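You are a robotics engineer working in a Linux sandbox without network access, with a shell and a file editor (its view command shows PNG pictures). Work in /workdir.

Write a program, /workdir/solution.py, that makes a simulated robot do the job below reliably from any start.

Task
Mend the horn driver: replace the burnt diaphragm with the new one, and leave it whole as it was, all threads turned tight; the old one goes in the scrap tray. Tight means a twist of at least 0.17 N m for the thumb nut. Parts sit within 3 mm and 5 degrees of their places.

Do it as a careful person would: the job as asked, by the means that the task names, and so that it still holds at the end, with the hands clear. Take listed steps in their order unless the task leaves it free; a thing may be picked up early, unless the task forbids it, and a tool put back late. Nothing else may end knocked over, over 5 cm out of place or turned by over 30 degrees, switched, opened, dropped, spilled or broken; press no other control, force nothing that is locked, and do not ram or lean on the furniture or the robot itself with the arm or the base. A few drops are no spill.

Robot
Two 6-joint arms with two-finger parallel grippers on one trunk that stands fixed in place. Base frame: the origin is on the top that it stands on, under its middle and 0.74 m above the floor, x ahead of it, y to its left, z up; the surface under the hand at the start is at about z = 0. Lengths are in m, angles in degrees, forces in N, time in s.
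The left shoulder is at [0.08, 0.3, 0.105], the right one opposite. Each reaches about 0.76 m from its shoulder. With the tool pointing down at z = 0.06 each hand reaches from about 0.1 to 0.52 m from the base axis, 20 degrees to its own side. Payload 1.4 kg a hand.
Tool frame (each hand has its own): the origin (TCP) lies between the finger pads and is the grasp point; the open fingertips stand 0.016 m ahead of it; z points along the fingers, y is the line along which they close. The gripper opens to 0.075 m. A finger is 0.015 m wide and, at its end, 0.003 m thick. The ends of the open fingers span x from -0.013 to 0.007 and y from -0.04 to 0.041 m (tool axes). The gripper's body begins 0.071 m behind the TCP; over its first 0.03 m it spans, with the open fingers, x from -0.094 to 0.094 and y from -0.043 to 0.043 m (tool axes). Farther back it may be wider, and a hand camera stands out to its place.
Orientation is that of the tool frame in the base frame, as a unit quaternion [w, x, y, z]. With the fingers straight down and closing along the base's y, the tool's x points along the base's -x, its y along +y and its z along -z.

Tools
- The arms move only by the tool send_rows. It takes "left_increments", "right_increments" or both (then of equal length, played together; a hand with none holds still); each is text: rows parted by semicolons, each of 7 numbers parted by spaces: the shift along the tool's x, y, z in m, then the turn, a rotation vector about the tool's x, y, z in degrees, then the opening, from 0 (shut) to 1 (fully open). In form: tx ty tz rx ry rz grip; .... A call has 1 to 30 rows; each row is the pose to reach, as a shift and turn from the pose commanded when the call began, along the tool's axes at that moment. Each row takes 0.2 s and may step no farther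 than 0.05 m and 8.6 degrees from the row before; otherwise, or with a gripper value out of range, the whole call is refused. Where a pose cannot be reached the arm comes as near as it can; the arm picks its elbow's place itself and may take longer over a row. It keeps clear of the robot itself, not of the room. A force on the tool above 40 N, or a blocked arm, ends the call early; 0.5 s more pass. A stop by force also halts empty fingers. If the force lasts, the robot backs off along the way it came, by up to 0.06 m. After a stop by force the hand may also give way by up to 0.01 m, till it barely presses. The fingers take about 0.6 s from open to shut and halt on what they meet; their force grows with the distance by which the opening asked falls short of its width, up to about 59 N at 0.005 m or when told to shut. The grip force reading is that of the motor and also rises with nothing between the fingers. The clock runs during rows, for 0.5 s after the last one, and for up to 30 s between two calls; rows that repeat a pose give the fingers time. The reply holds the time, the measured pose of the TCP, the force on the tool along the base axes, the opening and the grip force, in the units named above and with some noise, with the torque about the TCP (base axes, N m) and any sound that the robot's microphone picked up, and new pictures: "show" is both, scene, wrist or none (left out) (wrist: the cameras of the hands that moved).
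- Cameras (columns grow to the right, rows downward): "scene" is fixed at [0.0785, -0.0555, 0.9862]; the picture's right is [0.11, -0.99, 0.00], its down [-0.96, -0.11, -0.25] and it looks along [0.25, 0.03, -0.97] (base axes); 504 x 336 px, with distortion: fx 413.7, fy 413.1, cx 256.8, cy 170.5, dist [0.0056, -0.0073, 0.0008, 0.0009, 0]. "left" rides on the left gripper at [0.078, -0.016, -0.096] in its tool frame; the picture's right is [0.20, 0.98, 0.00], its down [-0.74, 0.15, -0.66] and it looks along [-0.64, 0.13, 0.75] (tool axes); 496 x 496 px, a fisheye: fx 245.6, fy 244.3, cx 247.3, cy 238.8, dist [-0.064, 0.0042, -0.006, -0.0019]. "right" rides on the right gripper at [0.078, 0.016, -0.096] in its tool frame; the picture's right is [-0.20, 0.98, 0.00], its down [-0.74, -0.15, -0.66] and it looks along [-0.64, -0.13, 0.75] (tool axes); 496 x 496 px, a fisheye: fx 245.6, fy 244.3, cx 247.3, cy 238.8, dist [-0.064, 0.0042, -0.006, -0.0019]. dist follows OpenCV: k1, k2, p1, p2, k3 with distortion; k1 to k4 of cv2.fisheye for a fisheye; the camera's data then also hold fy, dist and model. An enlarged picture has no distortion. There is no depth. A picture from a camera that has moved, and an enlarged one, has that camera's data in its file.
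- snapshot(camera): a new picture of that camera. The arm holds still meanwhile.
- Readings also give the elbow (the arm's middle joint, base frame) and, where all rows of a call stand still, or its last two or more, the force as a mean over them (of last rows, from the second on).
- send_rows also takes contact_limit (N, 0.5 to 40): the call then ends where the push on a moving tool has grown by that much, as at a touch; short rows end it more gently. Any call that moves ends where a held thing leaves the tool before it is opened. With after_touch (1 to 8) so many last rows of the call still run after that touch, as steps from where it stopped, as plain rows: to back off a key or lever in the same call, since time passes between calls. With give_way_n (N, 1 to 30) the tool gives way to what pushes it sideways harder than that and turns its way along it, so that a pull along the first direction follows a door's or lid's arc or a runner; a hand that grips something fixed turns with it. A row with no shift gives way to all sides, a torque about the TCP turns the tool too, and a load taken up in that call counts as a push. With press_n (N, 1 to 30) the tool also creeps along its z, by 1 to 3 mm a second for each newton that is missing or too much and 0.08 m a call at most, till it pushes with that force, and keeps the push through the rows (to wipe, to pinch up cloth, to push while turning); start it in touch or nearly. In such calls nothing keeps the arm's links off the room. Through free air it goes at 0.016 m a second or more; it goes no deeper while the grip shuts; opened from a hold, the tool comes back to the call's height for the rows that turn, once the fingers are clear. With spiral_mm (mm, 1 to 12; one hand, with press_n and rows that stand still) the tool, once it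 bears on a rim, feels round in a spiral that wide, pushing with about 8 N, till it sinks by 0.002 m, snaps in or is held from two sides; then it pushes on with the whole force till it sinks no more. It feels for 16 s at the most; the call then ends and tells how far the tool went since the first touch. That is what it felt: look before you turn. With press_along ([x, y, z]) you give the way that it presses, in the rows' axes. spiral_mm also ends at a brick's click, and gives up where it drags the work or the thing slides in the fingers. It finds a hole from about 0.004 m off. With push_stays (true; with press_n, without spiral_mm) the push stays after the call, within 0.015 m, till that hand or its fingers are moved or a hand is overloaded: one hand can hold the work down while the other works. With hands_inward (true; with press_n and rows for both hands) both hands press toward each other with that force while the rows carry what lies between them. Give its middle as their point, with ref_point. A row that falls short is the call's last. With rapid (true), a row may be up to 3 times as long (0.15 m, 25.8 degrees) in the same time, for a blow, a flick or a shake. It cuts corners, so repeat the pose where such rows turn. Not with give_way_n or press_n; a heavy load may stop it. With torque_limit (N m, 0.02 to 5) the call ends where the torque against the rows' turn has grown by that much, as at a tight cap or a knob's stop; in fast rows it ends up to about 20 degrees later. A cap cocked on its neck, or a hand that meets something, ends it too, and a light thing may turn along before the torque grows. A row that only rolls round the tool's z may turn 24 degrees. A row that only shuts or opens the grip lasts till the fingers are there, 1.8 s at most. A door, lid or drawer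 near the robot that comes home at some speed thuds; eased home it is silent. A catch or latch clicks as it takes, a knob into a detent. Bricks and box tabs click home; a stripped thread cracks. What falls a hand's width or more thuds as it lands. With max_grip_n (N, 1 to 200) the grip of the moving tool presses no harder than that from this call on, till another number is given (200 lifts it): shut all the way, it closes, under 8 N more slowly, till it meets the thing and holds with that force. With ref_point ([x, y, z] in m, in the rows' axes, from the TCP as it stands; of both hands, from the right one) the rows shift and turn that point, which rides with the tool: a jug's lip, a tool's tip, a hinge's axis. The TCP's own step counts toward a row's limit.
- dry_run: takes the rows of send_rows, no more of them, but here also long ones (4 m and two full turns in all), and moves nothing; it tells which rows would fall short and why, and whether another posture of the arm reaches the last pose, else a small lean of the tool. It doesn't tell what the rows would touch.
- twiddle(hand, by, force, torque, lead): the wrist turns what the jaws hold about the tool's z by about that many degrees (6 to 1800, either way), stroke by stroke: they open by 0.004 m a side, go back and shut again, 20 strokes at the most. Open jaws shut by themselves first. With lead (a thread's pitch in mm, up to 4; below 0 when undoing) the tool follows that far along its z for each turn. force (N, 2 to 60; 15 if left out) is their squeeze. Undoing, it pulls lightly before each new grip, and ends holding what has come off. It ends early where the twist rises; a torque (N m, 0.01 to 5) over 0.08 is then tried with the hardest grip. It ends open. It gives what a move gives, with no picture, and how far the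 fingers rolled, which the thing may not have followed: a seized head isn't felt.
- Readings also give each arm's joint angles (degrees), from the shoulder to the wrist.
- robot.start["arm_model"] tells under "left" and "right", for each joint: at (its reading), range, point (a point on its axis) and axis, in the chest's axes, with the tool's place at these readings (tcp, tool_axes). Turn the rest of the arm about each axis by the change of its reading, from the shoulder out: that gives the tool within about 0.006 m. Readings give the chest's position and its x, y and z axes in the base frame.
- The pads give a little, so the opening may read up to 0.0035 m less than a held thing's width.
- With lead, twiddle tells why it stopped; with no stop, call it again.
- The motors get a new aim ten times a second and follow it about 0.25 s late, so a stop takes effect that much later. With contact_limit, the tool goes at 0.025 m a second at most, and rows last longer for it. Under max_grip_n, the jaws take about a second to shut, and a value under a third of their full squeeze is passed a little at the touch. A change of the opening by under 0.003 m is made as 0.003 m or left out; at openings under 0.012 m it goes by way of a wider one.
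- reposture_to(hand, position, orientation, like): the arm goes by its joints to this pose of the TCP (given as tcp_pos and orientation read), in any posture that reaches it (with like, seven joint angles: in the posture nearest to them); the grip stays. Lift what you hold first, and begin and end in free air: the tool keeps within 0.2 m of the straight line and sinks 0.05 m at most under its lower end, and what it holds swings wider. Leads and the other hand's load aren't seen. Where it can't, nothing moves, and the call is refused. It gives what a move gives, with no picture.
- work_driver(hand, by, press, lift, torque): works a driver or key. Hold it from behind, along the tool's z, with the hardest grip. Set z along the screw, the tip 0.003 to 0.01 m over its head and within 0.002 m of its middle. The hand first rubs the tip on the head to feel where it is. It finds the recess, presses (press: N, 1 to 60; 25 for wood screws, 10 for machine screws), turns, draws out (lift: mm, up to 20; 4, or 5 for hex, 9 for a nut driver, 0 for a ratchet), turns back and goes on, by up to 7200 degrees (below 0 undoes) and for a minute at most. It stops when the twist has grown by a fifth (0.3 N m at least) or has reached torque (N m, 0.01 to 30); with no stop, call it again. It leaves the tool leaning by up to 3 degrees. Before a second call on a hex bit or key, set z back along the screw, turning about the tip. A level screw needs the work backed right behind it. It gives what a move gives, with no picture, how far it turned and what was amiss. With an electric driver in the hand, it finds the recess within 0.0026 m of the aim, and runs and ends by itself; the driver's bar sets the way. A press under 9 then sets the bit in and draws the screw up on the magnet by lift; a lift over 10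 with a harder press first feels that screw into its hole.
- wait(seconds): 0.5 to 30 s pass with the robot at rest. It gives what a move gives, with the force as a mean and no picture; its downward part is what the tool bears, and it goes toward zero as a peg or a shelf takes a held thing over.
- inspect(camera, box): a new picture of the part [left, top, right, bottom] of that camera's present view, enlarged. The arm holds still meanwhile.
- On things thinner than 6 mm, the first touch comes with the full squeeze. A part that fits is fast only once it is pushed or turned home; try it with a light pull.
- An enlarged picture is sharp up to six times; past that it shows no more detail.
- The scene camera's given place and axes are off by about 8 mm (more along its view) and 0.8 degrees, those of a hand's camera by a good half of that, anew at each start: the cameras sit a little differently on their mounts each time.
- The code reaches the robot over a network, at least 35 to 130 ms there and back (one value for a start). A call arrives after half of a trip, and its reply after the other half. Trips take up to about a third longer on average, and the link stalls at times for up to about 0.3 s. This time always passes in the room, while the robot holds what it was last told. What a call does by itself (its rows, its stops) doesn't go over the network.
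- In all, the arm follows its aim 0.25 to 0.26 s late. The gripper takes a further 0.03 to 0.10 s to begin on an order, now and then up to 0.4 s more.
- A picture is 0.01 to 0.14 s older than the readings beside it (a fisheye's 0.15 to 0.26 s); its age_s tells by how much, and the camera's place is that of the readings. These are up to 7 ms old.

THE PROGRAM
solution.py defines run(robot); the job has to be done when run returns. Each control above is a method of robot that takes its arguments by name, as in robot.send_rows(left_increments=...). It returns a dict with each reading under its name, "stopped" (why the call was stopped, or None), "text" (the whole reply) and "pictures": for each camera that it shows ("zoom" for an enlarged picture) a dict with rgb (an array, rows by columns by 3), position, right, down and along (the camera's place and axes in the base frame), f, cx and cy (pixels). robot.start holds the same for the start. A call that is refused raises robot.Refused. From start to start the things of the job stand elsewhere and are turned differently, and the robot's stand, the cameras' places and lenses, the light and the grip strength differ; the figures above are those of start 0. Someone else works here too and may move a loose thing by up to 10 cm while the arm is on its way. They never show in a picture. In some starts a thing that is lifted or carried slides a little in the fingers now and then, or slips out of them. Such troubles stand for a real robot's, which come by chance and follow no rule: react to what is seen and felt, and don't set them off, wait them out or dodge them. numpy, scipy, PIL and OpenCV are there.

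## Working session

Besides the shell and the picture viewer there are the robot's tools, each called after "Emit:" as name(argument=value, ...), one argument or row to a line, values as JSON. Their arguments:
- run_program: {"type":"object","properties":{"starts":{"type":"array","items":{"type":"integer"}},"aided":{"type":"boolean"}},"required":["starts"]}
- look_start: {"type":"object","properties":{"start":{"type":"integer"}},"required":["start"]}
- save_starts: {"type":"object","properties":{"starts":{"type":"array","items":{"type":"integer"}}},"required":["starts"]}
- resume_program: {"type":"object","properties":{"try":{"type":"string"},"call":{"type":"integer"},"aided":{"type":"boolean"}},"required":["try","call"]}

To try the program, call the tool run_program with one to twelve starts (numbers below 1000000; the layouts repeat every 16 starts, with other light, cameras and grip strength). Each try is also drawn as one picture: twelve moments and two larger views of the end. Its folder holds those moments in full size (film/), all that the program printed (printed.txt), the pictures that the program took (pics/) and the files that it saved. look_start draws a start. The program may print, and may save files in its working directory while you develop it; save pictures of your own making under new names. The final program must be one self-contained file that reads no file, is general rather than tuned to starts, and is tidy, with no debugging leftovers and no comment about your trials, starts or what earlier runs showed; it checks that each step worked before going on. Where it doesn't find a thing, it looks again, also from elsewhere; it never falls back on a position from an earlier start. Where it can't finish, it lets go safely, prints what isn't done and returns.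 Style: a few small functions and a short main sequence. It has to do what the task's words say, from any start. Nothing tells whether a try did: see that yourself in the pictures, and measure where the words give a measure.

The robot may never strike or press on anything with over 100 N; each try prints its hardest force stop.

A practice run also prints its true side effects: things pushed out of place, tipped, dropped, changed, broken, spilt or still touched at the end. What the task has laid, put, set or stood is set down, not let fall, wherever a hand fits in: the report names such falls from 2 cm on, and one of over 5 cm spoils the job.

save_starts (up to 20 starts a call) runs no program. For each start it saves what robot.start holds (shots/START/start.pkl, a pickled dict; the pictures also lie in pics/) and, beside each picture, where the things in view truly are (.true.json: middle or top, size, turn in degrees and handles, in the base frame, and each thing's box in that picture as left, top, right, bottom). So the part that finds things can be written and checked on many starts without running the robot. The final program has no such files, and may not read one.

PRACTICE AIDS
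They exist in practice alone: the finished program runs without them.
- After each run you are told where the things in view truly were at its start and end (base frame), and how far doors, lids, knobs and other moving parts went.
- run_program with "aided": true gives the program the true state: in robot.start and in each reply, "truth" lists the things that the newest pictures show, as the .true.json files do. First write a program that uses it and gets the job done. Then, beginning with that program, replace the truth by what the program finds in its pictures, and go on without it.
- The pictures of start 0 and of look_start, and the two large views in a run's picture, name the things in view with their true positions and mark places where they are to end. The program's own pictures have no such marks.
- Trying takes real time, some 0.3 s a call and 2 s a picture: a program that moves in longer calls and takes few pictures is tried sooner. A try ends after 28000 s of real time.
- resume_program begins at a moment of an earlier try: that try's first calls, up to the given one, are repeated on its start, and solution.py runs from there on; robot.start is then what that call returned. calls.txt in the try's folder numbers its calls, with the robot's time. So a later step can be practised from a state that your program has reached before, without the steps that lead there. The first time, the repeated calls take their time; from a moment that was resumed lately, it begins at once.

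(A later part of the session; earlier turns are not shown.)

```bash
cd /workdir && cat src/a_geo.py src/b_parts.py src/d_arm.py src/f_move.py
```

```text
"""Mends the horn driver: nuts and cover off, burnt diaphragm to the tray, new one in, cover and nuts on.

The arms' readings are too coarse for the studs, so each hand finds its true pose by fitting a model
of the driver to the edges in its own camera's picture. Lengths are in m and angles in degrees.
"""
import cv2
import numpy as np
from scipy.optimize import least_squares
from scipy.spatial import ConvexHull
from scipy.spatial.transform import Rotation

inv, norm = np.linalg.inv, np.linalg.norm
UP = np.array([0., 0., 1.])


class Mishap(Exception):
    """A step did not work; it may when it is tried again."""


def best(options):
    return max(options, key=lambda option: option[0])


# ---------------------------------------------------------------- poses

def pose(R=np.eye(3), t=(0, 0, 0)):
    T = np.eye(4)
    T[:3, :3], T[:3, 3] = R, t
    return T


def shift(x=0., y=0., z=0.):
    return pose(t=(x, y, z))


def rot(v):
    return cv2.Rodrigues(np.asarray(v, float))[0]


def spin(degrees):
    return pose(rot([0, 0, np.radians(degrees)]))


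def tip(degrees, toward=0.):
    """A tilt that leans the z axis toward a heading."""
    return spin(toward) @ pose(rot([0, np.radians(degrees), 0])) @ spin(-toward)


def twist(x):
    return pose(rot(x[3:]), x[:3])


def untwist(T):
    return np.r_[T[:3, 3], Rotation.from_matrix(T[:3, :3]).as_rotvec()]


def apply(T, X):
    return np.asarray(X) @ T[:3, :3].T + T[:3, 3]


def raised(T, z):
    return shift(z=z) @ T


def heading(v):
    return np.degrees(np.arctan2(v[1], v[0]))


def wrap(angle, period=360):
    return (angle + period / 2) % period - period / 2


def tilt(T):
    return np.degrees(np.arccos(np.clip(T[2, 2], -1, 1)))


def apart(A, B):
    return norm(A[:2, 3] - B[:2, 3])


def upright(T, z):
    return shift(*T[:2, 3], z) @ spin(heading(T[:, 0]))


def grasp(point, yaw, lean=0.):
    """The tool's pose with its pads at a point and its camera looking along yaw; the fingers lean that way."""
    return pose(t=point) @ spin(yaw) @ tip(180 - lean) @ shift(z=-.010)


def grid(*axes):
    """All points of a lattice; each axis is given as (half the count, step)."""
    lines = [np.arange(-n, n + 1) * step for n, step in axes]
    return np.stack(np.meshgrid(*lines, indexing='ij'), -1).reshape(-1, len(axes))


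def scatter(count, *reach):
    """Points spread evenly through a box, and densely from wherever it is seen."""
    return ((np.arange(count)[:, None] * [.7548777, .5698403, .6180340] + .5) % 1 * 2 - 1) * reach


# ---------------------------------------------------------------- shapes
# A part is a list of upright cylinders (x, y, radius, bottom, top, edges) in its own frame, whose
# origin is the middle of its foot. Edges: t top rim, b bottom rim, s sides, 12 twelve-sided.

BOARD = .012  # height of the mat that everything stands on
PLATE, EAR, STUD_TIP = .046, .064, .076  # heights on the driver
THREAD = .0062  # how far a nut rises till it is off its thread
PITCH = .001
STUDS = [.058 * np.array([np.cos(a), np.sin(a)]) for a in np.radians([0, 120, 240])]
MAGNET = ([(0, 0, .072, .011, .0355, 'tbs'), (0, 0, .070, .037, .045, 'tbs'), (0, 0, .069, .045, PLATE, 't'),
           (0, 0, .019, PLATE, .051, 'tbs'), (0, 0, .017, .051, .053, 't')]
          + [(x, y, .003, PLATE, .0745, 'bs') for x, y in STUDS] + [(x, y, .002, .0745, STUD_TIP, 't') for x, y in STUDS])
COVER = ([(0, 0, .050, 0, .016, 'tbs'), (0, 0, .048, .016, .018, 't'), (0, 0, .026, .018, .038, 'tbs'), (0, 0, .024, .038, .040, 't')]
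         + [(x, y, .0105, 0, .018, 'tbs') for x, y in STUDS] + [(x, y, .00375, .017, .018, 't') for x, y in STUDS])
NUT = [(0, 0, .01255, .007, .020, 'tbs12'), (0, 0, .008, 0, .007, 'bs'), (0, 0, .0033, 0, .020, 'tb')]
ROUND_NUT = [(0, 0, .0122, .007, .020, 'tbs')] + NUT[1:]
DIAPHRAGM = [(0, 0, .029, 0, .012, 'tbs'), (0, 0, .0205, .011, .012, 't'), (0, 0, .011, .012, .021, '')]
TRAY_SIZE, TRAY_FLOOR = (.120, .100), .004
TRAY = [(x, y, .002, 0, .025, '') for x, y in grid((15, .0039), (12, .004)) if abs(x) > .058 or abs(y) > .047]
FAR_SIDE = .44  # the hands stay short of a wall that leans away from here, like the leaflet behind the mat
CAMERA_POST = [(0, 0, .052, 0, .040, ''), (0, 0, .038, .040, .055, ''), (0, 0, .028, .055, .082, ''), (-.025, 0, .022, .082, .13, '')]
# The outline of a finger (x, outward, z in the tool frame), from its back over the tip to its front.
FINGER = np.array([[8.3, 16.5, -40], [7.2, 6.5, -13.5], [5.8, 2.5, 15.9], [4.4, .2, 16.3], [-6.6, 0, 15.8],
                   [-31.3, .5, -15]]) / 1000
FINGER_ROOT = np.array([[12, 0, -70], [12, 30, -70], [-75, 0, -70], [-75, 30, -70]]) / 1000
# Points through the gripper's body and its camera.
BODY = np.array([(x, y, z - .101) for x, y, z in grid((5, .02), (3, .02), (1, .03)) if x < .03 or abs(y) < .05])


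def moved(part, x=0., y=0., z=0.):
    return [(a + x, b + y, r, lo + z, hi + z, edges) for a, b, r, lo, hi, edges in part]


def hull(part, T):
    """Points round the rims of a part at a pose."""
    around = np.arange(16) * np.pi / 8
    return apply(T, [(x + r * np.cos(a), y + r * np.sin(a), z) for x, y, r, lo, hi, _ in part for z in (lo, hi) for a in around])


def distance(points, part, T):
    """How near the points come to a part at a pose."""
    S, local = np.array([solid[:5] for solid in part]), apply(inv(T), points)[:, None]
    return np.maximum(norm(local[..., :2] - S[:, :2], axis=2) - S[:, 2], local[..., 2] - S[:, 4]).min()


def fingers(width):
    """The corners of the two fingers, in the tool frame."""
    corners = np.vstack([FINGER, [-.007, .003, .016], FINGER_ROOT]) + [0, width / 2, 0]
    return [corners, corners * [1, -1, 1]]


def gripper(width):
    """Points all over the gripper, in the tool frame."""
    edges = [np.linspace(f[a], f[b], 8) for f in fingers(width) for a, b in ((2, 1), (1, 8), (4, 9), (6, 10), (4, 5))]
    return np.vstack(edges + [BODY])


# ---------------------------------------------------------------- arms

STICK = np.array([.15, .5, .35, .22, .3, .3])  # degrees by which each joint trails its aim
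PLAY = np.array([.17, 0, 0, 0, .1, 0])  # degrees by which a link trails its motor, where no weight bears on it
WIDEST = .075


class Arm:
    """The kinematics of one arm, from the robot's own model of it."""

    def __init__(self, start, side):
        model, used = start['arm_model'][side], [0, 1, 3, 4, 5, 6]
        chest = np.array(start['chest position'])
        self.at = np.array(model['at'])[used]
        self.low, self.high = np.array(model['range'])[used].T
        self.points = np.array(model['point'])[used] + chest
        self.axes = np.array(model['axis'])[used]
        self.axes /= norm(self.axes, axis=1)[:, None]
        self.tool = pose(Rotation.from_matrix(np.array(model['tool_axes']).T).as_matrix(), model['tcp'] + chest)
        self.foot = shift(*self.points[0, :2])

    def forward(self, joints):
        """The tool's pose and the Jacobian."""
        T, points, axes = np.eye(4), [], []
        for axis, point, angle in zip(self.axes, self.points, np.radians(joints - self.at)):
            points.append(apply(T, point))
            axes.append(T[:3, :3] @ axis)
            R = rot(axis * angle)
            T = T @ pose(R, point - R @ point)
        T = T @ self.tool
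        return T, np.vstack([np.cross(axes, T[:3, 3] - points).T, np.transpose(axes)])

    def bearing(self, T):
        return heading(T[:2, 3] - self.foot[:2, 3])

    def inverse(self, T):
        """Joint angles for a pose, heedless of their ranges, and whether they give it."""
        bearing = self.bearing(T)
        roll = wrap(heading(-T[:3, 0]) - bearing)
        joints = np.array([bearing * np.sign(self.axes[0, 2]), 25, 80, 75, 90, roll * np.sign(self.axes[5, 2])])
        for _ in range(16):
            now, J = self.forward(joints)
            error = np.r_[T[:3, 3] - now[:3, 3], cv2.Rodrigues(T[:3, :3] @ now[:3, :3].T)[0].ravel()]
            if np.abs(error).max() < 2e-5:
                return joints, True
            step = np.degrees(np.linalg.solve(J.T @ J + 1e-6 * np.eye(6), J.T @ error))
            joints = joints + step * min(1, 20 / np.abs(step).max())
        return joints, False


class Hand:
    """One arm with its gripper and camera. Poses are true ones, not the readings, unless so named."""

    def __init__(self, robot, side):
        self.robot, self.side, self.arm, self.reply = robot, side, Arm(robot.start, side), robot.start
        self.lens = robot.start['pictures'][side]
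        self.mount, self.mount_share = inv(self.read_pose) @ camera_pose(self.lens), .5
        self.offsets, self.patch, self.sightings = np.zeros(6), np.eye(4), []
        self.lag, self.give = np.zeros(6), np.zeros(6)
        self.aim, self.opening, self.moving = self.joints, min(WIDEST, self.width), False
        self.home = grasp(apply(self.arm.foot, [.22, 0, .15]), 0, 4)
        self.load, self.held = None, np.eye(4)

    def reading(self, name):
        return np.array(self.reply[f'{self.side}_{name}'])

    @property
    def width(self):
        return float(self.reading('grip_width'))

    @property
    def read_pose(self):
        return pose(Rotation.from_quat(np.roll(self.reading('orientation'), -1)).as_matrix(), self.reading('tcp_pos'))

    @property
    def joints(self):
        return self.arm.inverse(self.read_pose)[0] - self.give

    @property
    def pose(self):
        return self.pose_at(self.joints)

    @property
    def goal(self):
        """The pose that the tool would have if nothing held it."""
        return self.pose_at(self.aim)

    def pose_at(self, joints):
        return self.patch @ self.arm.forward(joints + self.offsets)[0]

    def joints_for(self, T):
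        return self.arm.inverse(inv(self.patch) @ T)[0] - self.offsets

    def margin(self, T):
        """How many degrees the joints have to spare at a pose."""
        joints, ok = self.arm.inverse(inv(self.patch) @ T)
        joints = joints - self.offsets
        return min(*(joints - self.arm.low), *(self.arm.high - joints)) if ok else -99.

    def learn(self, camera):
        """Takes in where the camera truly is, and refits the arm's errors."""
        joints = self.joints
        self.sightings = [s for s in self.sightings if np.abs(s[0] - joints).max() > 4][-11:] + [(joints, camera)]

        def misfit(x):
            errors = [untwist(self.mount @ inv(C) @ pose(t=x[6:]) @ self.arm.forward(q + x[:6])[0]) for q, C in self.sightings]
            return np.r_[(np.array(errors) / ([.0015] * 3 + [.004] * 3)).ravel(), x[:6] / 2, x[6:] / [.03, .03, .005]]

        self.offsets = least_squares(misfit, np.r_[self.offsets, 0, 0, 0], x_scale=[1] * 6 + [.005] * 3, max_nfev=4).x[:6]
        self.patch = camera @ inv(self.mount) @ inv(self.arm.forward(joints + self.offsets)[0])

    def look(self, points=None, pad=12):
        """A picture of the hand's camera: whole, or enlarged round some points."""
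        if self.moving:
            self.reply, self.moving = self.robot.wait(seconds=.5), False
        tool = self.pose
        if points is None:
            picture = self.robot.snapshot(camera=self.side)['pictures'][self.side]
        else:
            uv = project(self.lens, apply(inv(tool @ self.mount), points))
            size = min(np.ptp(uv, axis=0).max() + 2 * pad, 330)
            corner = np.clip((uv.min(0) + uv.max(0) - size) / 2, 20, 475 - size)
            picture = self.robot.inspect(camera=self.side, box=[int(v) for v in (*corner, *(corner + size))])['pictures']['zoom']
        return View(picture, tool @ self.mount, tool, self.width)

    def calibrate(self):
        """Finds how the camera sits on its mount from where it sees the open fingers; keeps the clearest find."""
        edges = finger_edges(self.width)
        view = self.look(apply(self.pose, edges[0]), pad=20)
        shifts = grid((9, .001), (9, .001), (5, .003)) @ view.camera[:3, :3].T
        T = view.search(lambda T: edges, [view.tool], shifts)[0]
        share, T = view.refine(lambda T: edges, T, [.02] * 3 + [.001] * 3)
        if share > self.mount_share:
            self.mount, self.mount_share = inv(T) @ view.camera, share

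    def play(self, way, opening=None, free=True, **options):
        """Sends the arm along joint angles, aiming ahead by as much as each joint sticks; tells why it stopped early.

        Where a free tool ends off its aim, the next call makes that good; a held one is left to yield.
        """
        opening, aim, lag, give, rows = opening or self.opening, self.aim, self.lag, self.give, []
        origin = inv(self.arm.forward(aim + lag + give)[0])
        for joints in np.clip(way, self.arm.low + .9, self.arm.high - .9):
            lead = 4 * (joints - aim) * (np.abs(joints - aim) > .06)
            aim, lag, give = joints, np.clip(lag + lead, -STICK, STICK), np.clip(give + lead, -PLAY, PLAY)
            step = untwist(origin @ self.arm.forward(aim + lag + give)[0])
            rows.append(' '.join(f'{v:.5f}' for v in (*step[:3], *np.degrees(step[3:]), opening / WIDEST)))
        try:
            self.reply = self.robot.send_rows(**{self.side + '_increments': '; '.join(rows)}, **options)
        except self.robot.Refused as refusal:
            raise Mishap(f'a move was refused: {refusal}') from None
        self.opening, self.aim, self.lag, self.give, self.moving = opening, aim, lag, give, True
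        if self.reply['stopped']:
            self.aim, self.lag = self.joints, np.zeros(6)
        elif free:
            self.aim, self.lag = self.joints, np.clip(self.lag + self.aim - self.joints, -STICK, STICK)
        return self.reply['stopped']

    def follow(self, way, **options):
        for first in range(0, len(way), 30):
            if self.play(way[first:first + 30], **options):
                raise Mishap(f'the {self.side} hand was stopped: {self.reply["stopped"]}')

    def grip(self, opening, force=200):
        self.follow([self.aim], opening=opening, free=False, max_grip_n=force)

    def travel(self, T):
        """Goes to a pose by turning all joints evenly, which keeps them within their ranges, and without dipping."""
        end = np.clip(self.joints_for(T), self.arm.low + 1, self.arm.high - 1)
        poses = [self.pose_at(joints) for joints in np.linspace(self.aim, end, 11)]
        steps = 10 * np.array([untwist(inv(A) @ B) for A, B in zip(poses, poses[1:])])
        n = int(max(*np.abs(end - self.aim) / 5, *norm(steps[:, :3], axis=1) / .02, *norm(steps[:, 3:], axis=1) / .11)) + 1
        poses = [self.pose_at(joints) for joints in np.linspace(self.aim, end, n + 1)]
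        heights = np.linspace(poses[0][2, 3], poses[-1][2, 3], n + 1)
        self.follow([self.joints_for(raised(P, max(0, z - P[2, 3]))) for P, z in zip(poses, heights)][1:])

    def step(self, T, pace=.008, **options):
        """Goes to a pose in a straight line."""
        here = self.goal
        way = untwist(inv(here) @ T)
        n = int(max(norm(way[:3]) / pace, np.degrees(norm(way[3:])) / 5)) + 1
        self.follow([self.joints_for(here @ twist(way * (k + 1) / n)) for k in range(n)], **options)

    def error(self, T):
        """How far the tool is from a pose; height counts half, and a turn as it shows 0.04 m away."""
        here = self.pose
        return max(apart(here, T), abs(here[2, 3] - T[2, 3]) / 2, .04 * norm(untwist(inv(here) @ T)[3:]))

    def settle(self, T, tolerance=.0012):
        """Goes to a pose, and corrects the command till the tool has got there."""
        for _ in range(5):
            if self.error(T) < tolerance:
                return
            self.step(T)
        if self.error(T) > .004:
            raise Mishap(f'the {self.side} hand does not get where it should')

    def lower(self, T):
        """Goes straight down toward a pose till something bears the tool; tells how far above the pose that is."""
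        stalls, height = 0, self.pose[2, 3] - T[2, 3]
        while stalls < 2 and height > -.025:
            self.step(raised(T, height - .005 - .003 * stalls), pace=.003, free=False)
            before, height = height, self.pose[2, 3] - T[2, 3]
            stalls = stalls + 1 if before - height < .001 else 0
        return height

    def wiggle(self, T, radius):
        """Goes once round a pose on a level circle."""
        self.follow([self.joints_for(shift(*radius * np.array([np.cos(a), np.sin(a)])) @ T) for a in np.arange(13) * np.pi / 5], free=False)


# ---------------------------------------------------------------- moving about

LEANS = (0, 4, 8, 12, 16, 20, 24, -8, -16, -24)
TURNS = (0, 25, -25, 50, -50, 75, -75, 100, -100)
STEEPEST = 36  # the most that the tool can lean with its fingers at the mat


def aloft(bench, hand, T):
    """The pose over T from which the hand and its load clear everything, leaning outward if the arm needs that."""
    ceiling = max(hull(part, P)[:, 2].max() for part, P in bench.solids() if part is not CAMERA_POST) + .012
    bulk = np.vstack([gripper(hand.opening)] + ([hull(hand.load.part, hand.held)] if hand.load else []))
    options = []
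    for lean in range(0, 36, 3):
        P = pose(t=T[:3, 3]) @ tip(-lean, hand.arm.bearing(T)) @ pose(T[:3, :3])
        P = raised(P, max(0, ceiling - apply(P, bulk)[:, 2].min()))
        options.append((hand.margin(P), P))
        if options[-1][0] > 2:
            break
    return best(options)[1]


def cross(bench, hand, T):
    """Rises, and goes over everything to the pose over T."""
    up = aloft(bench, hand, hand.pose)
    if hand.error(up) > .003:
        hand.step(up, pace=.012)
    hand.travel(aloft(bench, hand, T))


def go(bench, hand, T):
    """Brings a hand over a pose, once the other is out of the way."""
    for other in bench.hands:
        if other is not hand and apart(other.pose, other.home) > .04:
            cross(bench, other, other.home)
    cross(bench, hand, T)


def tour(bench, near=None):
    """Takes the hands from one lookout to the next, the nearest to a pose first, and gives the view from each."""
    stops = [(hand, shift(x, y, .15)) for hand in bench.hands for x, y in LOOKOUTS[hand.side]]
    for hand, stop in stops if near is None else sorted(stops, key=lambda s: apart(s[1], near)):
        go(bench, hand, grasp(stop[:3, 3], hand.arm.bearing(stop), 8))
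        if hand.load is None and hand.opening < WIDEST - .003:
            hand.grip(WIDEST)
        if hand.mount_share < .87 and hand.load is None:
            hand.calibrate()
        if not hand.sightings:
            try:
                bench.sight(hand)
            except Mishap:
                continue
        yield hand, bench.overview(hand)


def find(bench, thing):
    if not any(bench.spot(hand, thing, view) for hand, view in tour(bench, thing.pose)):
        raise Mishap(f'the {thing.name} is nowhere to be seen')


def ease(bench, hand, thing, place, grip):
    """How well a hand can hold a thing at a place and lift it from there: 1 with room to spare, below 0 not at all."""
    T = place @ grip
    margin = min(hand.margin(T), hand.margin(raised(T, thing.entry + .012)))
    if margin < 0:
        return margin
    points, body = apply(T, gripper(thing.opening + .004)), apply(T, BODY)
    others = bench.solids(thing, *[bench.old] * (thing is bench.new))
    room = min(*(distance(points, *solid) for solid in others), points[:, 2].min() - hull(thing.part, place)[:, 2].min())
    body_room = min(*(distance(body, *solid) for solid in others), body[:, 2].min() - BOARD, (FAR_SIDE - body @ [1, 0, -.7]).min())
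    return min(1, margin / 4, 1 + room / .004, body_room / .015)


def ways(bench, hand, thing, place, grip):
    """The poses at a place that differ by a turn about the thing's axis, each with its merit."""
    level = heading(-(place @ grip)[:, 0]) - hand.arm.bearing(place)
    for turn in TURNS:
        P = place @ spin(turn - level)
        yield ease(bench, hand, thing, P, grip) - abs(turn) / 1000, P


def best_way(bench, hand, thing, place, grip):
    """The best of these poses, with its merit."""
    options = []
    for merit, P in ways(bench, hand, thing, place, grip):
        options.append((merit, P))
        if merit > .89:
            break
    return best(options)


def stud_view(hand, grip):
    """How much of the studs the camera sees past the cover, when that hovers over them in a grip."""
    studs = np.array([(x, y, -depth) for x, y in STUDS for depth in np.arange(.005, .035, .004)])
    return np.mean(~behind_part(studs, (grip @ hand.mount)[:3, 3], COVER, .002))


def plain_grips(bench, hand, thing, goal):
    """Grips from above, each after its merit at the thing's place and at the goal."""
    for lean in LEANS:
        plain, merits = grasp([0, 0, thing.height], 0, lean), []
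        there = 1 if goal is None else best_way(bench, hand, thing, goal, plain)[0]
        for merit, P in ways(bench, hand, thing, thing.pose, plain):
            grip = inv(thing.pose) @ P @ plain
            if thing is bench.cover and goal is not None:
                there = min(ease(bench, hand, thing, goal, grip), .3 + 2.5 * stud_view(hand, grip))
            merits.append(min(merit, there))
            yield merits[-1], grip
        if max(merits) > .97:
            break


def righting_grips(bench, hand, thing):
    """Grips across a thing that has fallen over, each after its merit."""
    middle, axis = apply(thing.pose, [0, 0, thing.height + .001]) + .001 * UP, thing.pose[:3, 2]
    for yaw in heading(axis) + np.arange(0, 360, 30):
        for lean in range(-STEEPEST, STEEPEST + 1, 6):
            grip = inv(thing.pose) @ grasp(middle, yaw, lean)
            if abs(grip[2, 1]) < .2:
                yield ease(bench, hand, thing, thing.pose, grip), grip


def grips(bench, thing, goal=None):
    """For each hand that can take a thing and put it at a goal: a score, the hand, and the grip (the tool in the thing's frame)."""
    fallen, found = tilt(thing.pose) > 45, []
    for hand in bench.hands:
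        options = righting_grips(bench, hand, thing) if fallen else plain_grips(bench, hand, thing, goal)
        options = [(merit + tilt(grip) / (12 if fallen else 250) - apart(thing.pose, hand.arm.foot) / 2, hand, grip)
                   for merit, grip in options if merit > .15]
        found += [best(options)] if options else []
    return found


def touchdown(thing, grip):
    """The pose in which a thing meets the mat: as nearly upright as the tool can lean, so that it rocks onto its foot."""
    x, y, z = grip[2, :3]
    lean = np.clip(np.arctan2(x, -z), *np.radians([-STEEPEST, STEEPEST]))
    up = grip[:3, :3] @ [np.sin(lean), np.clip(y, -.12, .12), -np.cos(lean)]
    T = tip(-np.degrees(np.arccos(min(1, up[2] / norm(up)))), heading(up))
    return raised(T, -hull(thing.part, T)[:, 2].min())


def parking(bench, hand, thing, grip):
    """The best pose on the bare mat for a hand to set a thing down clear of all else, after its score; None if there is none."""
    tipped = touchdown(thing, grip)
    room = cv2.distanceTransform(np.uint8(np.pad(bench.bare, 1)), cv2.DIST_L2, 5)[1:-1, 1:-1] * CELL
    taken = [(t.pose, t.radius) for t in bench.things if t.where == ON_BENCH and t not in (thing, bench.tray)]
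    for T, radius in taken + [(bench.driver, .08)] + bench.reserved * (thing is not bench.cover):
        room = np.minimum(room, norm(PLAN - T[:2, 3], axis=2) - radius)
    room -= thing.radius
    out, away = (norm(PLAN - T[:2, 3], axis=2) for T in (hand.arm.foot, bench.driver))
    cost = 8 * (out - .26) ** 2 + np.abs(away - .19) / 2 - 2 * np.minimum(room, .04)
    options, merit = [(-np.inf, None)], 0
    while (room > .004).any() and len(options) < 12 and merit < .89:
        xy, price = PLAN[room > .004][cost[room > .004].argmin()], cost[room > .004].min()
        merit, place = best_way(bench, hand, thing, shift(*xy, BOARD), tipped @ grip)
        options.append((merit - price, place @ tipped) if merit > .15 else options[0])
        room[norm(PLAN - xy, axis=2) < .02] = 0
    return best(options)
```

```bash
cd /workdir && cat src/c_vis.py src/e_bench.py; cat mk.sh res.sh; ls dev; cat dev/trace.py; cat t54.py
```

```text
# ---------------------------------------------------------------- seeing

CELL = .004
PLAN = grid((50, CELL), (90, CELL)).reshape(101, 181, 2) + [.25, -.02]  # the bench that the hands work over
RED, YELLOW, DARK = 'red', 'yellow', 'dark'


def outline(part, eye, step):
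    """Points and tangents along the edges of a part, as they lie for an eye."""
    points, tangents = [], []
    for x, y, r, lo, hi, edges in part:
        n = 12 * max(1, round(2 * np.pi * r / step / 12))
        a = (np.arange(n) + .5) * 2 * np.pi / n
        face = (a // (np.pi / 6) + .5) * np.pi / 6 if '12' in edges else a
        out = r * (np.cos(np.pi / 12) / np.cos(a - face) if '12' in edges else 1)
        for z, rim in ((hi, 't'), (lo, 'b')):
            if rim in edges:
                points.append(np.c_[x + out * np.cos(a), y + out * np.sin(a), np.full(n, z)])
                tangents.append(np.c_[-np.sin(face), np.cos(face), np.zeros(n)])
        away = np.hypot(eye[0] - x, eye[1] - y)
        if 's' in edges and away > 1.1 * r:
            m = max(2, int((hi - lo) / step))
            for sign in (1, -1):
                a = np.arctan2(eye[1] - y, eye[0] - x) + sign * np.arccos(r / away)
                a = np.round(a / (np.pi / 6)) * np.pi / 6 if '12' in edges else a
                points.append([(x + r * np.cos(a), y + r * np.sin(a), z) for z in np.linspace(lo, hi, 2 * m + 1)[1::2]])
                tangents.append(np.tile(UP, (m, 1)))
    return np.vstack(points), np.vstack(tangents)


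def behind_part(points, eye, part, grow):
    """Which of the points the part, grown by a margin, hides from the eye."""
    S = np.array([(x, y, r * (.966 if '12' in edges else 1), lo, hi) for x, y, r, lo, hi, edges in part])
    d = (eye - points)[:, None] + 1e-9
    o = points[:, None, :2] - S[:, :2]
    a, b = (d[..., :2] ** 2).sum(-1), (o * d[..., :2]).sum(-1)
    disc = b * b - a * ((o * o).sum(-1) - (S[:, 2] + grow) ** 2)
    root = np.sqrt(np.maximum(disc, 0))
    za, zb = ((z - points[:, 2:]) / d[..., 2] for z in (S[:, 3] - grow, S[:, 4] + grow))
    enter = np.maximum(np.maximum((-b - root) / a, np.minimum(za, zb)), 0)
    leave = np.minimum(np.minimum((-b + root) / a, np.maximum(za, zb)), 1)
    return ((disc > 0) & (leave > enter)).any(1)


def behind_fingers(points, eye, width):
    """Which of the points (tool frame) the gripper hides from the eye."""
    hidden = np.zeros(len(points), bool)
    for corners in fingers(width) + [grid((1, .07), (1, .07), (1, .03)) + [-.05, 0, -.095]]:
        planes = ConvexHull(corners).equations
        rate = (eye - points) @ planes[:, :3].T + 1e-12
        at = (.0007 - points @ planes[:, :3].T - planes[:, 3]) / rate
        hidden |= np.where(rate < 0, at, 0).max(1).clip(0) < np.where(rate > 0, at, 1).min(1).clip(None, 1)
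    return hidden


def project(lens, points):
    """Pixels of points that are given in the camera's frame."""
    x, y, z = np.moveaxis(points, -1, 0)
    if lens.get('model') == 'fisheye':
        r = np.hypot(x, y) + 1e-9
        angle = np.arctan2(r, z)
        scale = angle * np.polyval([*lens['dist'][::-1], 1], angle ** 2) / r
    else:
        scale = 1 / np.maximum(z, 1e-3)
    return np.stack([lens['cx'] + lens['f'] * x * scale, lens['cy'] + lens.get('fy', lens['f']) * y * scale], -1)


def tints(colours):
    """How red, how yellow and how dark the colours of a view are."""
    r, g, b = np.moveaxis(colours ** 2, -1, 0)
    light = r + g + b
    return {RED: (r + b - 2 * g) / light, YELLOW: (g - b) / light, DARK: -np.log(light) / 4}


def camera_pose(picture):
    axes = np.array([picture['right'], picture['down'], picture['along']]).T
    return pose(Rotation.from_matrix(axes).as_matrix(), picture['position'])


class View:
    """A picture, with the camera's pose and what stands in the way, to which parts can be fitted."""

    def __init__(self, picture, camera, tool, width):
        self.picture, self.camera, self.tool, self.width = picture, camera, tool, width
        self.image = cv2.GaussianBlur(np.sqrt(picture['rgb'].astype(np.float32) + 4) * 16, (0, 0), .8)
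        self.screens = []

    def pixels(self, T, points):
        return project(self.picture, apply(inv(self.camera) @ T, points))

    def sample(self, image, uv):
        uv = uv.astype(np.float32)
        return cv2.remap(image, uv[..., 0], uv[..., 1], cv2.INTER_LINEAR, borderMode=cv2.BORDER_REPLICATE)

    def clear(self, points):
        """Which of the points (base frame) are in plain view."""
        uv = self.pixels(np.eye(4), points)
        ok = ((uv > 3) & (uv < np.array(self.image.shape[1::-1]) - 4)).all(1)
        rays = apply(inv(self.camera), points)
        ok &= rays[:, 2] > .5 * norm(rays, axis=1)
        both = np.vstack([points, self.camera[:3, 3]])
        local = apply(inv(self.tool), both)
        ok &= ~behind_fingers(local[:-1], local[-1], self.width)
        for part, T in self.screens:
            local = apply(inv(T), both)
            ok &= ~behind_part(local[:-1], local[-1], part, .0008)
        return ok

    def edges(self, part, T, step=.002):
        """The visible edge points of a part at a pose, with their tangents."""
        eye = (inv(T) @ self.camera)[:3, 3]
        points, tangents = outline(part, eye, step)
        ok = ~behind_part(points, eye, part, -.0003) & self.clear(apply(T, points))
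        return points[ok], tangents[ok]

    def normals(self, T, points, tangents):
        uv = self.pixels(T, points)
        along = self.pixels(T, points + 1e-4 * tangents) - uv
        return uv, along[:, ::-1] * [1, -1] / (norm(along, axis=1)[:, None] + 1e-12)

    def nearest_edges(self, uv, normal, reach):
        """For each point, how far along its normal the likeliest edge lies, and how clear that is."""
        steps = np.arange(-reach - 1, reach + 2)
        line = uv[:, None] + steps[:, None] * normal[:, None]
        across = (normal[:, ::-1] * [1, -1])[:, None]
        colour = sum(self.sample(self.image, line + k * across) for k in (-1.5, 0, 1.5)) / 3
        slope = norm(colour[:, 2:] - colour[:, :-2], axis=2)
        steps, middle = steps[2:-2], slope[:, 1:-1]
        peak = (middle >= slope[:, 2:]) & (middle > slope[:, :-2])
        pick = (peak * np.sqrt(middle) * np.exp(-2 * (steps / reach) ** 2)).argmax(1)
        row = np.arange(len(pick))
        a, b, c = (slope[row, pick + k] for k in range(3))
        weight = np.clip((b - 4) / 16, 0, 1) * peak[row, pick]
        return (weight > 0) * (steps[pick] + .5 * (a - c) / np.minimum(a - 2 * b + c, -1e-6)), weight

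    def refine(self, edges_at, T, slack, reaches=(12, 9, 6, 4, 3, 3)):
        """Moves a pose till its edges lie on those of the picture; gives the share that do in their worst direction, and the pose."""
        first, stiffness = T, np.diag(4 / np.asarray(slack, float) ** 2)
        for reach in reaches:
            points, tangents = edges_at(T)
            if len(points) < 12:
                return 0., first
            uv, normal = self.normals(T, points, tangents)
            off, clarity = self.nearest_edges(uv, normal, reach)
            J = np.stack([((self.pixels(T @ twist(e), points) - uv) * normal).sum(1) for e in np.eye(6) * 1e-5], 1) / 1e-5
            x, gone = np.zeros(6), untwist(inv(first) @ T)
            for scale in (.6, .4, .25, .2):
                weight = clarity / (1 + ((off - J @ x) / (scale * reach)) ** 2) ** 2
                x = np.linalg.solve(J.T @ (J * weight[:, None]) + stiffness, J.T @ (weight * off) - stiffness @ gone)
            T = T @ twist(x)
        met = clarity * (np.abs(off - J @ x) < 1)
        return np.linalg.eigvals(np.linalg.solve(normal.T @ normal + np.eye(2) / 10, normal.T @ (normal * met[:, None]))).real.min(), T

    def search(self, edges_at, poses, shifts, tint=None):
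        """The poses, each with the shift at which its edges run most like the picture's and lie most on a tint; the best first."""
        smooth = cv2.GaussianBlur(self.image, (0, 0), 2)
        gx, gy = cv2.Sobel(smooth, -1, 1, 0) / 8, cv2.Sobel(smooth, -1, 0, 1) / 8
        xx, yy, xy = (gx * gx).sum(2), (gy * gy).sum(2), (gx * gy).sum(2)
        field = np.dstack([xx - yy, 2 * xy]) / (xx + yy + (30 if tint else 4))[..., None]
        field = np.dstack([field, 3 * cv2.dilate(tints(smooth)[tint], np.ones((11, 11))) if tint else 0 * xx])
        ranks = []
        for T in poses:
            points, tangents = edges_at(T)
            if len(points) >= 12:
                nx, ny = self.normals(T, points, tangents)[1].T
                found = self.sample(field, self.pixels(np.eye(4), apply(T, points) + shifts[:, None]))
                score = (found * np.c_[nx * nx - ny * ny, 2 * nx * ny, np.ones_like(nx)]).sum(2).mean(1)
                ranks.append((score.max(), pose(t=shifts[score.argmax()]) @ T))
        return [T for _, T in sorted(ranks, key=lambda rank: -rank[0])] or poses

    def fit(self, part, poses, shifts, slack, step=.002, tint=None):
        """The pose of a part that is near one of the poses, after the share of its edges that are seen there."""
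        likely = self.search(lambda T: self.edges(part, T, 2 * step), poses, shifts, tint)[:3]
        return best(self.refine(lambda T: self.edges(part, T, step), T, slack) for T in likely)

    def plan(self, z):
        """The tints of the bench, as seen from above and at a height, and where it is in plain view."""
        points = np.dstack([PLAN, np.full(PLAN.shape[:2], z)])
        seen = self.clear(points.reshape(-1, 3)).reshape(PLAN.shape[:2]) & (norm(PLAN - self.camera[:2, 3], axis=2) < .33)
        return tints(self.sample(self.image, self.pixels(np.eye(4), points))), seen

    def blobs(self, tint, radius, z):
        """The places that stand out most by a tint over about that radius, the best first."""
        plan, seen = self.plan(z)
        (inside, cover), (around, weight) = ([cv2.GaussianBlur(np.float32(a), (0, 0), k * radius / CELL) for a in (plan[tint] * seen, seen)]
                                             for k in (.6, 1.5))
        score = (inside / (cover + 1e-3) - around / (weight + 1e-3)) * np.minimum(1, 2 * cover)
        peaks = (score == cv2.dilate(score, np.ones((7, 7)))) & (score > .015)
        return PLAN[peaks][np.argsort(-score[peaks])]


def finger_edges(width):
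    points, tangents = [], []
    for side in (1, -1):
        corners = (FINGER + [0, width / 2, 0]) * [1, side, 1]
        for a, b, n in zip(corners, corners[1:], (10, 20, 2, 10, 14)):
            points.append(np.linspace(a, b, n + 2)[1:-1])
            tangents.append(np.tile(b - a, (n, 1)))
    return np.vstack(points), np.vstack(tangents)


# ---------------------------------------------------------------- the bench

ON_DRIVER, ON_BENCH, IN_HAND, LOST = 'on the driver', 'on the bench', 'in the hand', 'lost'
LOOKOUTS = {'left': [(.28, .06), (.16, .13), (.31, .21), (.16, .02)], 'right': [(.28, -.10), (.17, -.14), (.34, -.25), (.37, -.10)]}


class Thing:
    """A loose part: how it looks, how it is gripped, where it belongs and where it is.

    It is gripped at a height where it has a width. On the way to its seat, which is a pose on the driver, it
    meets its guides at the height entry and comes to rest at the height rest. It looks different at each of its
    turns, and may lie on the bench at any of its tilts.
    """

    def __init__(self, name, part, tint, width=0., height=0., seat=None, entry=0., rest=0., turns=(0,), tilts=(0,), squeeze=200):
        self.name, self.part, self.tint, self.width, self.height = name, part, tint, width, height
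        self.seat, self.entry, self.rest, self.turns, self.tilts, self.squeeze = seat, entry, rest, turns, tilts, squeeze
        self.radius = max(np.hypot(x, y) + r for x, y, r, *_ in part)
        self.top = max(solid[4] for solid in part)
        self.opening = min(WIDEST, width + .018)
        self.where, self.pose = LOST, None

    def stances(self, T):
        """For each of its tilts, the poses that the thing may have with its middle where it is at a pose."""
        middle = shift(*apply(T, [0, 0, self.height])) @ spin(heading(T[:, 0]))
        return [[middle @ spin(turn) @ tip(lean) @ spin(15 * (lean > 45)) @ shift(z=-self.height)
                 for turn in (range(0, 360, 10 if lean > 45 else 20) if lean % 180 else self.turns)] for lean in self.tilts]


class Bench:
    """What is known of the driver and the things round it, and the looking that keeps it up to date."""

    def __init__(self, robot):
        self.robot, self.hands = robot, [Hand(robot, side) for side in LOOKOUTS]
        self.nuts = [Thing(f'thumb nut {k + 1}', NUT, YELLOW, .024, .012, shift(*xy, EAR), STUD_TIP - EAR, THREAD,
                           range(-15, 15, 5), (0, 58, 90, 180)) for k, xy in enumerate(STUDS)]
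        self.cover = Thing('back cover', COVER, DARK, .052, .027, shift(z=PLATE), STUD_TIP - PLATE, turns=range(-56, 60, 8))
        self.old, self.new = (Thing(f'{age} diaphragm', DIAPHRAGM, RED, .058, .009, shift(z=PLATE), .007, tilts=(0, 20), squeeze=18)
                              for age in ('burnt', 'new'))
        self.tray = Thing('scrap tray', TRAY, YELLOW)
        self.things = [*self.nuts, self.cover, self.old, self.new, self.tray]
        for thing in (*self.nuts, self.cover, self.old):
            thing.where, thing.pose = ON_DRIVER, thing.seat
        self.driver, self.found = np.eye(4), False
        self.bare, self.mat_hue, self.reserved = np.zeros(PLAN.shape[:2], bool), {}, []

    def solids(self, *left_out):
        """All that stands on the bench or the driver, as parts with poses."""
        things = [t for t in self.things if t.where in (ON_DRIVER, ON_BENCH) and t not in left_out]
        return [(MAGNET, self.driver), (CAMERA_POST, np.eye(4))] + [(t.part, t.pose) for t in things]

    def assembly(self):
        """The driver with all that is on it, as one part."""
        parts = [moved(ROUND_NUT if t in self.nuts else t.part, *(inv(self.driver) @ t.pose)[:3, 3])
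                 for t in self.things if t.where == ON_DRIVER]
        return sum(parts, MAGNET)

    def screens(self, hand, *left_out):
        """What may stand between a hand's camera and the thing looked at."""
        load = [(hand.load.part, hand.pose @ hand.held)] if hand.load and hand.load not in left_out else []
        return self.solids(*left_out) + load

    def fit_driver(self, hand, guess, reach=.006):
        """The driver's pose in an enlarged picture, and the camera's; None if it is not near the guess."""
        part = self.assembly()
        view = hand.look(hull(part, guess), 8 + 1000 * reach)
        view.screens = self.screens(hand, *(t for t in self.things if t.where == ON_DRIVER))[1:]
        share, T = view.fit(part, [guess], grid((4, reach / 4), (4, reach / 4), (2, reach / 3)), [.02] * 3 + [.1] * 3)
        return (T, view.camera) if share > .38 and tilt(T) < 12 else None

    def search_driver(self, hand):
        """The driver's pose wherever it is in a hand's view, and the camera's."""
        view, part = hand.look(), self.assembly()
        guesses = [shift(*xy, BOARD) for xy in view.blobs(DARK, .05, BOARD + .06)[:3]] + [self.driver] * self.found
        view.screens = [(hand.load.part, hand.pose @ hand.held)] if hand.load else []
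        fits = []
        for T in guesses:
            T = view.search(lambda T: view.edges([s for s in part if s[:2] == (0, 0)], T, .005), [T], grid((20, .003), (20, .003), (3, .006)))[0]
            turns = [upright(T, T[2, 3]) @ spin(heading(self.driver[:, 0]) - heading(T[:, 0]) + a) for a in range(-60, 60, 10)]
            fits.append(view.fit(part, turns, grid((3, .003), (3, .003), (2, .004)), [.02] * 3 + [.1] * 3))
        share, T = best(fits + [(0., None)])
        fit = share > .3 and self.fit_driver(hand, T)
        if not fit:
            raise Mishap('the driver is not in view')
        return fit

    def put_driver(self, T):
        for thing in self.things:
            if thing.where == ON_DRIVER:
                thing.pose = T @ inv(self.driver) @ thing.pose
        self.driver, self.found = T, True

    def sight(self, hand):
        """Finds where the hand truly is from its view of the driver, or where the driver has gone."""
        T, camera = (hand.sightings and self.fit_driver(hand, self.driver)) or self.search_driver(hand)
        if not self.found:
            hand.learn(upright(T, BOARD) @ inv(T) @ camera)
            hand.sightings = []
            self.put_driver(upright(inv(hand.patch) @ upright(T, BOARD), BOARD))
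        elif hand.sightings and apart(T, self.driver) > .015:
            self.put_driver(upright(T, BOARD))
        hand.learn(self.driver @ inv(T) @ camera)

    def fit(self, hand, thing, guess, wide=False):
        """A thing's pose in an enlarged picture; None if it is not near the guess or, in a wide search, round about."""
        view = hand.look(hull(thing.part, guess), 48 if wide else 18)
        view.screens = self.screens(hand, thing)
        groups = [[guess @ spin(turn) for turn in thing.turns]]
        if wide and thing is hand.load:
            groups = [[view.tool @ tip(lean) @ inv(view.tool) @ T for T in groups[0]] for lean in (0, -15, 15)]
        elif wide:
            groups = thing.stances(guess)
        shifts = scatter(3000, .02, .02, .009) if wide else scatter(1000, .008, .008, .006)
        slack = [.01] * 3 + [.1, .1, .1 if len(thing.turns) > 1 else .001]
        share, T = best(view.fit(thing.part, poses, shifts, slack, min(.002, thing.radius / 15), thing.tint) for poses in groups)
        return T if share > .45 and view.clear(hull(thing.part, T)).mean() > .3 else None

    def locate(self, hand, thing):
        """Takes a close look at a thing that is not in the hand."""
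        if thing.where == ON_DRIVER:
            self.sight(hand)
        T = self.fit(hand, thing, thing.pose)
        T = self.fit(hand, thing, thing.pose, wide=True) if T is None else T
        if T is None:
            thing.where = LOST
            raise Mishap(f'the {thing.name} is not where it was')
        self.note(thing, T)

    def note(self, thing, T):
        """Takes in a thing's pose; one that is on its guides is taken to be true to them."""
        seat = self.driver @ thing.seat
        rise = T[2, 3] - seat[2, 3]
        if apart(T, seat) < .003 and tilt(T) < 8 and -.004 < rise < thing.entry - .001:
            turn = wrap(heading(T[:, 0]) - heading(seat[:, 0]))
            thing.where, thing.pose = ON_DRIVER, raised(seat, max(0, rise)) @ spin(120 * round(turn / 120) * (thing is self.cover))
        else:
            thing.where, thing.pose = ON_BENCH, upright(T, T[2, 3]) if tilt(T) < 6 else T

    def feel(self, hand):
        """Makes sure that the hand still holds its load, and finds how."""
        thing = hand.load
        if hand.width < thing.width - .004:
            raise Mishap(f'the {thing.name} has slipped out of the fingers')
        T = self.fit(hand, thing, hand.pose @ hand.held)
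        T = self.fit(hand, thing, hand.pose @ hand.held, wide=True) if T is None else T
        if T is None:
            raise Mishap(f'the {thing.name} does not sit in the fingers as it should')
        hand.held = inv(hand.pose) @ T

    def overview(self, hand):
        """A whole picture, from which the map of the bare mat is brought up to date."""
        view = hand.look()
        view.screens = self.screens(hand)
        plan, seen = view.plan(BOARD)
        hue = np.dstack([plan[RED], plan[YELLOW]])
        near = seen & (norm(PLAN - self.driver[:2, 3], axis=2) < .13)
        if hand.side not in self.mat_hue and near.sum() > 100:
            self.mat_hue[hand.side] = np.median(hue[near], axis=0)
        if hand.side in self.mat_hue:
            self.bare[seen] = norm(hue[seen] - self.mat_hue[hand.side], axis=1) < .06
        return view

    def spot_tray(self, view):
        """The tray's pose, from the yellow patch of its size; None unless it is all in view."""
        view.screens = [screen for screen in view.screens if screen[0] is not self.tray.part]
        plan, seen = view.plan(BOARD + self.tray.top / 2)
        for level in (.2, .18, .22, .16, .24):
            for border in cv2.findContours(np.uint8((plan[YELLOW] > level) & seen), cv2.RETR_EXTERNAL, cv2.CHAIN_APPROX_NONE)[0]:
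                centre, size, angle = cv2.minAreaRect(np.float32(PLAN[border[:, 0, 1], border[:, 0, 0]]))
                spare = np.sort(size)[::-1] - TRAY_SIZE
                if (spare > -.012).all() and (spare < .025).all() and cv2.contourArea(border) * CELL ** 2 > .8 * np.prod(size):
                    return shift(*centre, BOARD) @ spin(angle + 90 * (size[1] > size[0]))
        return None

    def spot(self, hand, thing, view):
        """Searches a whole view for a thing, and tells whether it is there."""
        if thing is self.tray:
            T = self.spot_tray(view)
            if T is not None:
                thing.where, thing.pose = ON_BENCH, T
            return T is not None
        view.screens = self.screens(hand, thing)
        for xy in view.blobs(thing.tint, min(thing.radius, .05), BOARD + thing.top / 2)[:3]:
            T = self.fit(hand, thing, shift(*xy, BOARD), wide=True)
            if T is not None:
                self.note(thing, T)
                return True
        return False
#!/bin/sh
# ./mk.sh            -> clean program;   ./mk.sh dev/x.py ... -> with the development helpers
SRC="src/a_geo.py src/b_parts.py src/c_vis.py src/d_arm.py src/e_bench.py src/f_move.py src/g_job.py"
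if [ $# -eq 0 ]; then cat $SRC > solution.py; else cat $SRC src/dbg.py "$@" > solution.py; fi
cat $SRC src/dbg.py > lib.py
#!/bin/sh
# ./res.sh RUN K [STOP] [dev files]: build a solution that resumes RUN after step K
R=$1; K=$2; S=${3:-None}; shift; shift; [ $# -gt 0 ] && shift
./mk.sh dev/trace.py "$@"
sed -i "s/^RESUME = None/RESUME = ('$R', $K)/; s/^STOP = None/STOP = $S/" solution.py
grep "== CP $K " runs/$R/trace.txt
base.py
common.py
e1.py
e10.py
e11.py
e12.py
e13.py
e14.py
e2.py
e3.py
e4.py
e5.py
e6.py
e7.py
e8.py
e9.py
kin.py
res.py
s1.py
trace.py
vis.py
x_creep.py
x_lay.py
x_spiral.py
x_wig.py

RESUME = None
STOP = None
CALL = None
_T = {'f': None, 'bench': None, 'k': 0, 'pics': 0}
def tr(*a):
    if _T['f'] is None: _T['f'] = open('trace.txt', 'w', buffering=1)
    b = _T['bench']
    print('%4d %4.0f' % (b.robot.n, max(h.reply['time_s'] for h in b.hands)), *a, file=_T['f'])
def mm(v): return '[' + ' '.join('%.1f' % (x * 1000) for x in v) + ']'
def short(T): return 'None' if T is None else '%s t%.1f y%.1f' % (mm(T[:3, 3]), tilt(T), heading(T[:, 0]))
def state(h): return '%s %s F%s Tz%.2f w%.1f %s' % (h.side[0], mm(h.pose[:3, 3]), h.reading('wrist_force'), h.reading('wrist_torque')[2], h.width * 1000, h.reply['stopped'] or '')
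def hook(owner, name, after=None, before=None):
    get, put = (owner.__getitem__, owner.__setitem__) if isinstance(owner, dict) else (lambda n: getattr(owner, n), lambda n, f: setattr(owner, n, f))
    f = get(name)
    def g(*a, **k):
        pre = before(*a, **k) if before else None
        r = f(*a, **k)
        if after: after(r, pre, *a, **k)
        return r
    put(name, g)
def _fit(r, pre, view, part, poses, *a, **k):
    q, T = r; _T['pics'] += 1
    if _T.get('view') is not view or q > _T['last'][1]: _T['last'] = (_T['pics'], q)
    _T['view'] = view
    im = overlay(view, [(part, T)]); cv2.putText(im, '%d %.2f' % (_T['pics'], q), (4, 18), 0, .6, (255, 255, 255), 2)
    cv2.imwrite('f%03d.jpg' % _T['pics'], im[:, :, ::-1])
    pickle.dump(dict(picture=dict(view.picture, rgb=cv2.imencode('.png', view.picture['rgb'])[1]), camera=view.camera, tool=view.tool, width=view.width, screens=view.screens, part=part, T=T, q=q, guess=poses[len(poses) // 2]), open('f%03d.pkl' % _T['pics'], 'wb'))
hook(View, 'fit', _fit)
hook(Bench, 'fit', lambda r, p, b, h, t, g, *a, **k: tr('  fit', t.name, t.where, 'f%d %.2f' % _T['last'], 'None' if r is None else 'd' + mm(r[:3, 3] - g[:3, 3]) + ' ' + short(r)))
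hook(Bench, 'sight', lambda r, p, b, h: tr('  sight', h.side[0], 'f%d %.2f' % _T['last'], mm(h.pose[:3, 3] - p[:3, 3]), np.degrees(untwist(inv(p) @ h.pose)[3:])), lambda b, h: h.pose)
hook(Bench, 'put_driver', lambda r, p, b, T: tr('  DRIVER', short(T)))
hook(Bench, 'feel', lambda r, p, b, h: tr('  held', mm(h.held[:3, 3]), np.degrees(h.held[:2, 2]), state(h)))
hook(Bench, 'note', lambda r, p, b, t, T: tr('  note', t.name, t.where, short(t.pose)))
hook(Bench, 'spot_tray', lambda r, p, b, v: tr('  tray', short(r)))
hook(Hand, 'calibrate', lambda r, p, h: tr('  cal', h.side[0], '%.2f' % h.mount_share, mm(h.mount[:3, 3] - p[:3, 3])), lambda h: h.mount)
hook(Hand, 'lower', lambda r, p, h, T, *a: tr('  lower %.1f' % (r * 1000), 'from', mm(p[:3, 3] - T[:3, 3]), 'to', mm(h.pose[:3, 3] - T[:3, 3]), state(h)), lambda h, *a: h.pose)
hook(Hand, 'wiggle', lambda r, p, h, T, rad: tr('  wiggle %.1f' % (rad * 1000), mm(h.pose[:3, 3] - T[:3, 3])))
hook(Hand, 'grip', lambda r, p, h, o, *a: tr('  grip %.0f' % (o * 1000), state(h)))
hook(Hand, 'play', lambda r, p, h, *a, **k: (r or 'sound' in h.reply['text'].lower()) and tr('  STOP', state(h), [l for l in h.reply['text'].split('\n') if 'sound' in l.lower()]))
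hook(Wrench, 'stroke', lambda r, p, w, turn, rise, shut, **k: shut and tr('  stroke %.0f %.1f' % (turn, rise * 1000), mm((w.hand.pose @ inv(w.grip))[:3, 3] - w.seat[:3, 3]), state(w.hand)))
hook(Wrench, 'wind_up', lambda r, p, w, d: tr('  drag %.2f' % d, '  wind', r, '%.0f -> %.0f' % (p, w.turn), state(w.hand)), lambda w, d: w.turn)
hook(globals(), 'choose_grip', lambda r, p, b, t, g: tr(' plan', t.name, r[0].side[0], 'turn %.0f lean %.0f' % (wrap(heading(-(t.pose @ r[1])[:, 0]) - r[0].arm.bearing(t.pose)), 180 - tilt(r[1])), short(t.pose)))
hook(globals(), 'set_down', None, lambda b, h, P: tr(' set_down', short(P)))
hook(globals(), 'recover', lambda r, p, b: tr(' RECOVERED', *[state(h) for h in b.hands]))
_mis = Mishap.__init__
def _mishap(self, *a): _mis(self, *a); tr(' MISHAP', *a)
Mishap.__init__ = _mishap
_attempt, _Bench, _run = attempt, Bench, run
def attempt(bench, step, thing):
    _T['k'] += 1
    if RESUME and _T['k'] <= RESUME[1]: return
    if STOP and _T['k'] > STOP: raise Mishap('stop')
    tr('== STEP', _T['k'], step.__name__, thing and thing.name)
    _attempt(bench, step, thing)
    pickle.dump((bench.robot.n, _plain(bench, set())), open('cp_%d.pkl' % _T['k'], 'wb'))
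    tr('== CP', _T['k'], 'call', bench.robot.n)
_init = Bench.__init__
def _bench(self, robot):
    if RESUME:
        n, d = pickle.load(open('/workdir/runs/%s/cp_%d.pkl' % RESUME, 'rb'))
        old = _live(d, Counted(robot, CALL or n), {})
        real, Hand.__init__ = Hand.__init__, lambda *a: None
        _init(self, old.robot); Hand.__init__ = real
        for t, o in zip(self.things, old.things): t.where, t.pose = o.where, o.pose
        for k in ('hands', 'driver', 'found', 'bare', 'mat_hue', 'reserved'): setattr(self, k, getattr(old, k))
        for h in self.hands if CALL else []:
            h.reply = old.robot.wait(seconds=.5); h.aim, h.lag, h.opening = h.joints, np.zeros(6), min(WIDEST, h.width)
    else: _init(self, Counted(robot))
    _T['bench'] = self
Bench.__init__ = _bench
import glob,re,sys,numpy as np
for d in sorted(sum([glob.glob('runs/%s*'%a) for a in sys.argv[1:]],[])):
    s=open(d+'/trace.txt').read()
    for k in (2,3,4):
        if 'STEP %d '%k not in s: continue
        t=s[s.index('STEP %d '%k):]; t=t[:min([t.index(x) for x in ('== CP','MISHAP') if x in t])]
        st=re.findall(r'stroke (\S+) \S+ \[(\S+) (\S+) (\S+)\].*F\[(.*)\] Tz(\S+) w(\S+)',t)
        p=re.findall(r'plan thumb nut \d (\S+) turn (\S+) lean (\S+) \[(\S+) (\S+)',t)[0]
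        sh=np.array([80,300 if p[0]=='l' else -300])
        print(d[5:].replace('_start','/').ljust(6),p[0],p[2].rjust(2),'%3.0f'%np.hypot(*(np.array(p[3:],float)-sh)),st[0][0],'Fmax%3.0f'%max(np.linalg.norm(np.array(x[4].split(),float)) for x in st),' '.join('%4s/%5s'%(x[3],x[5]) for x in st[-5:]),'' if 'in the hand' in t else 'FAIL')
```

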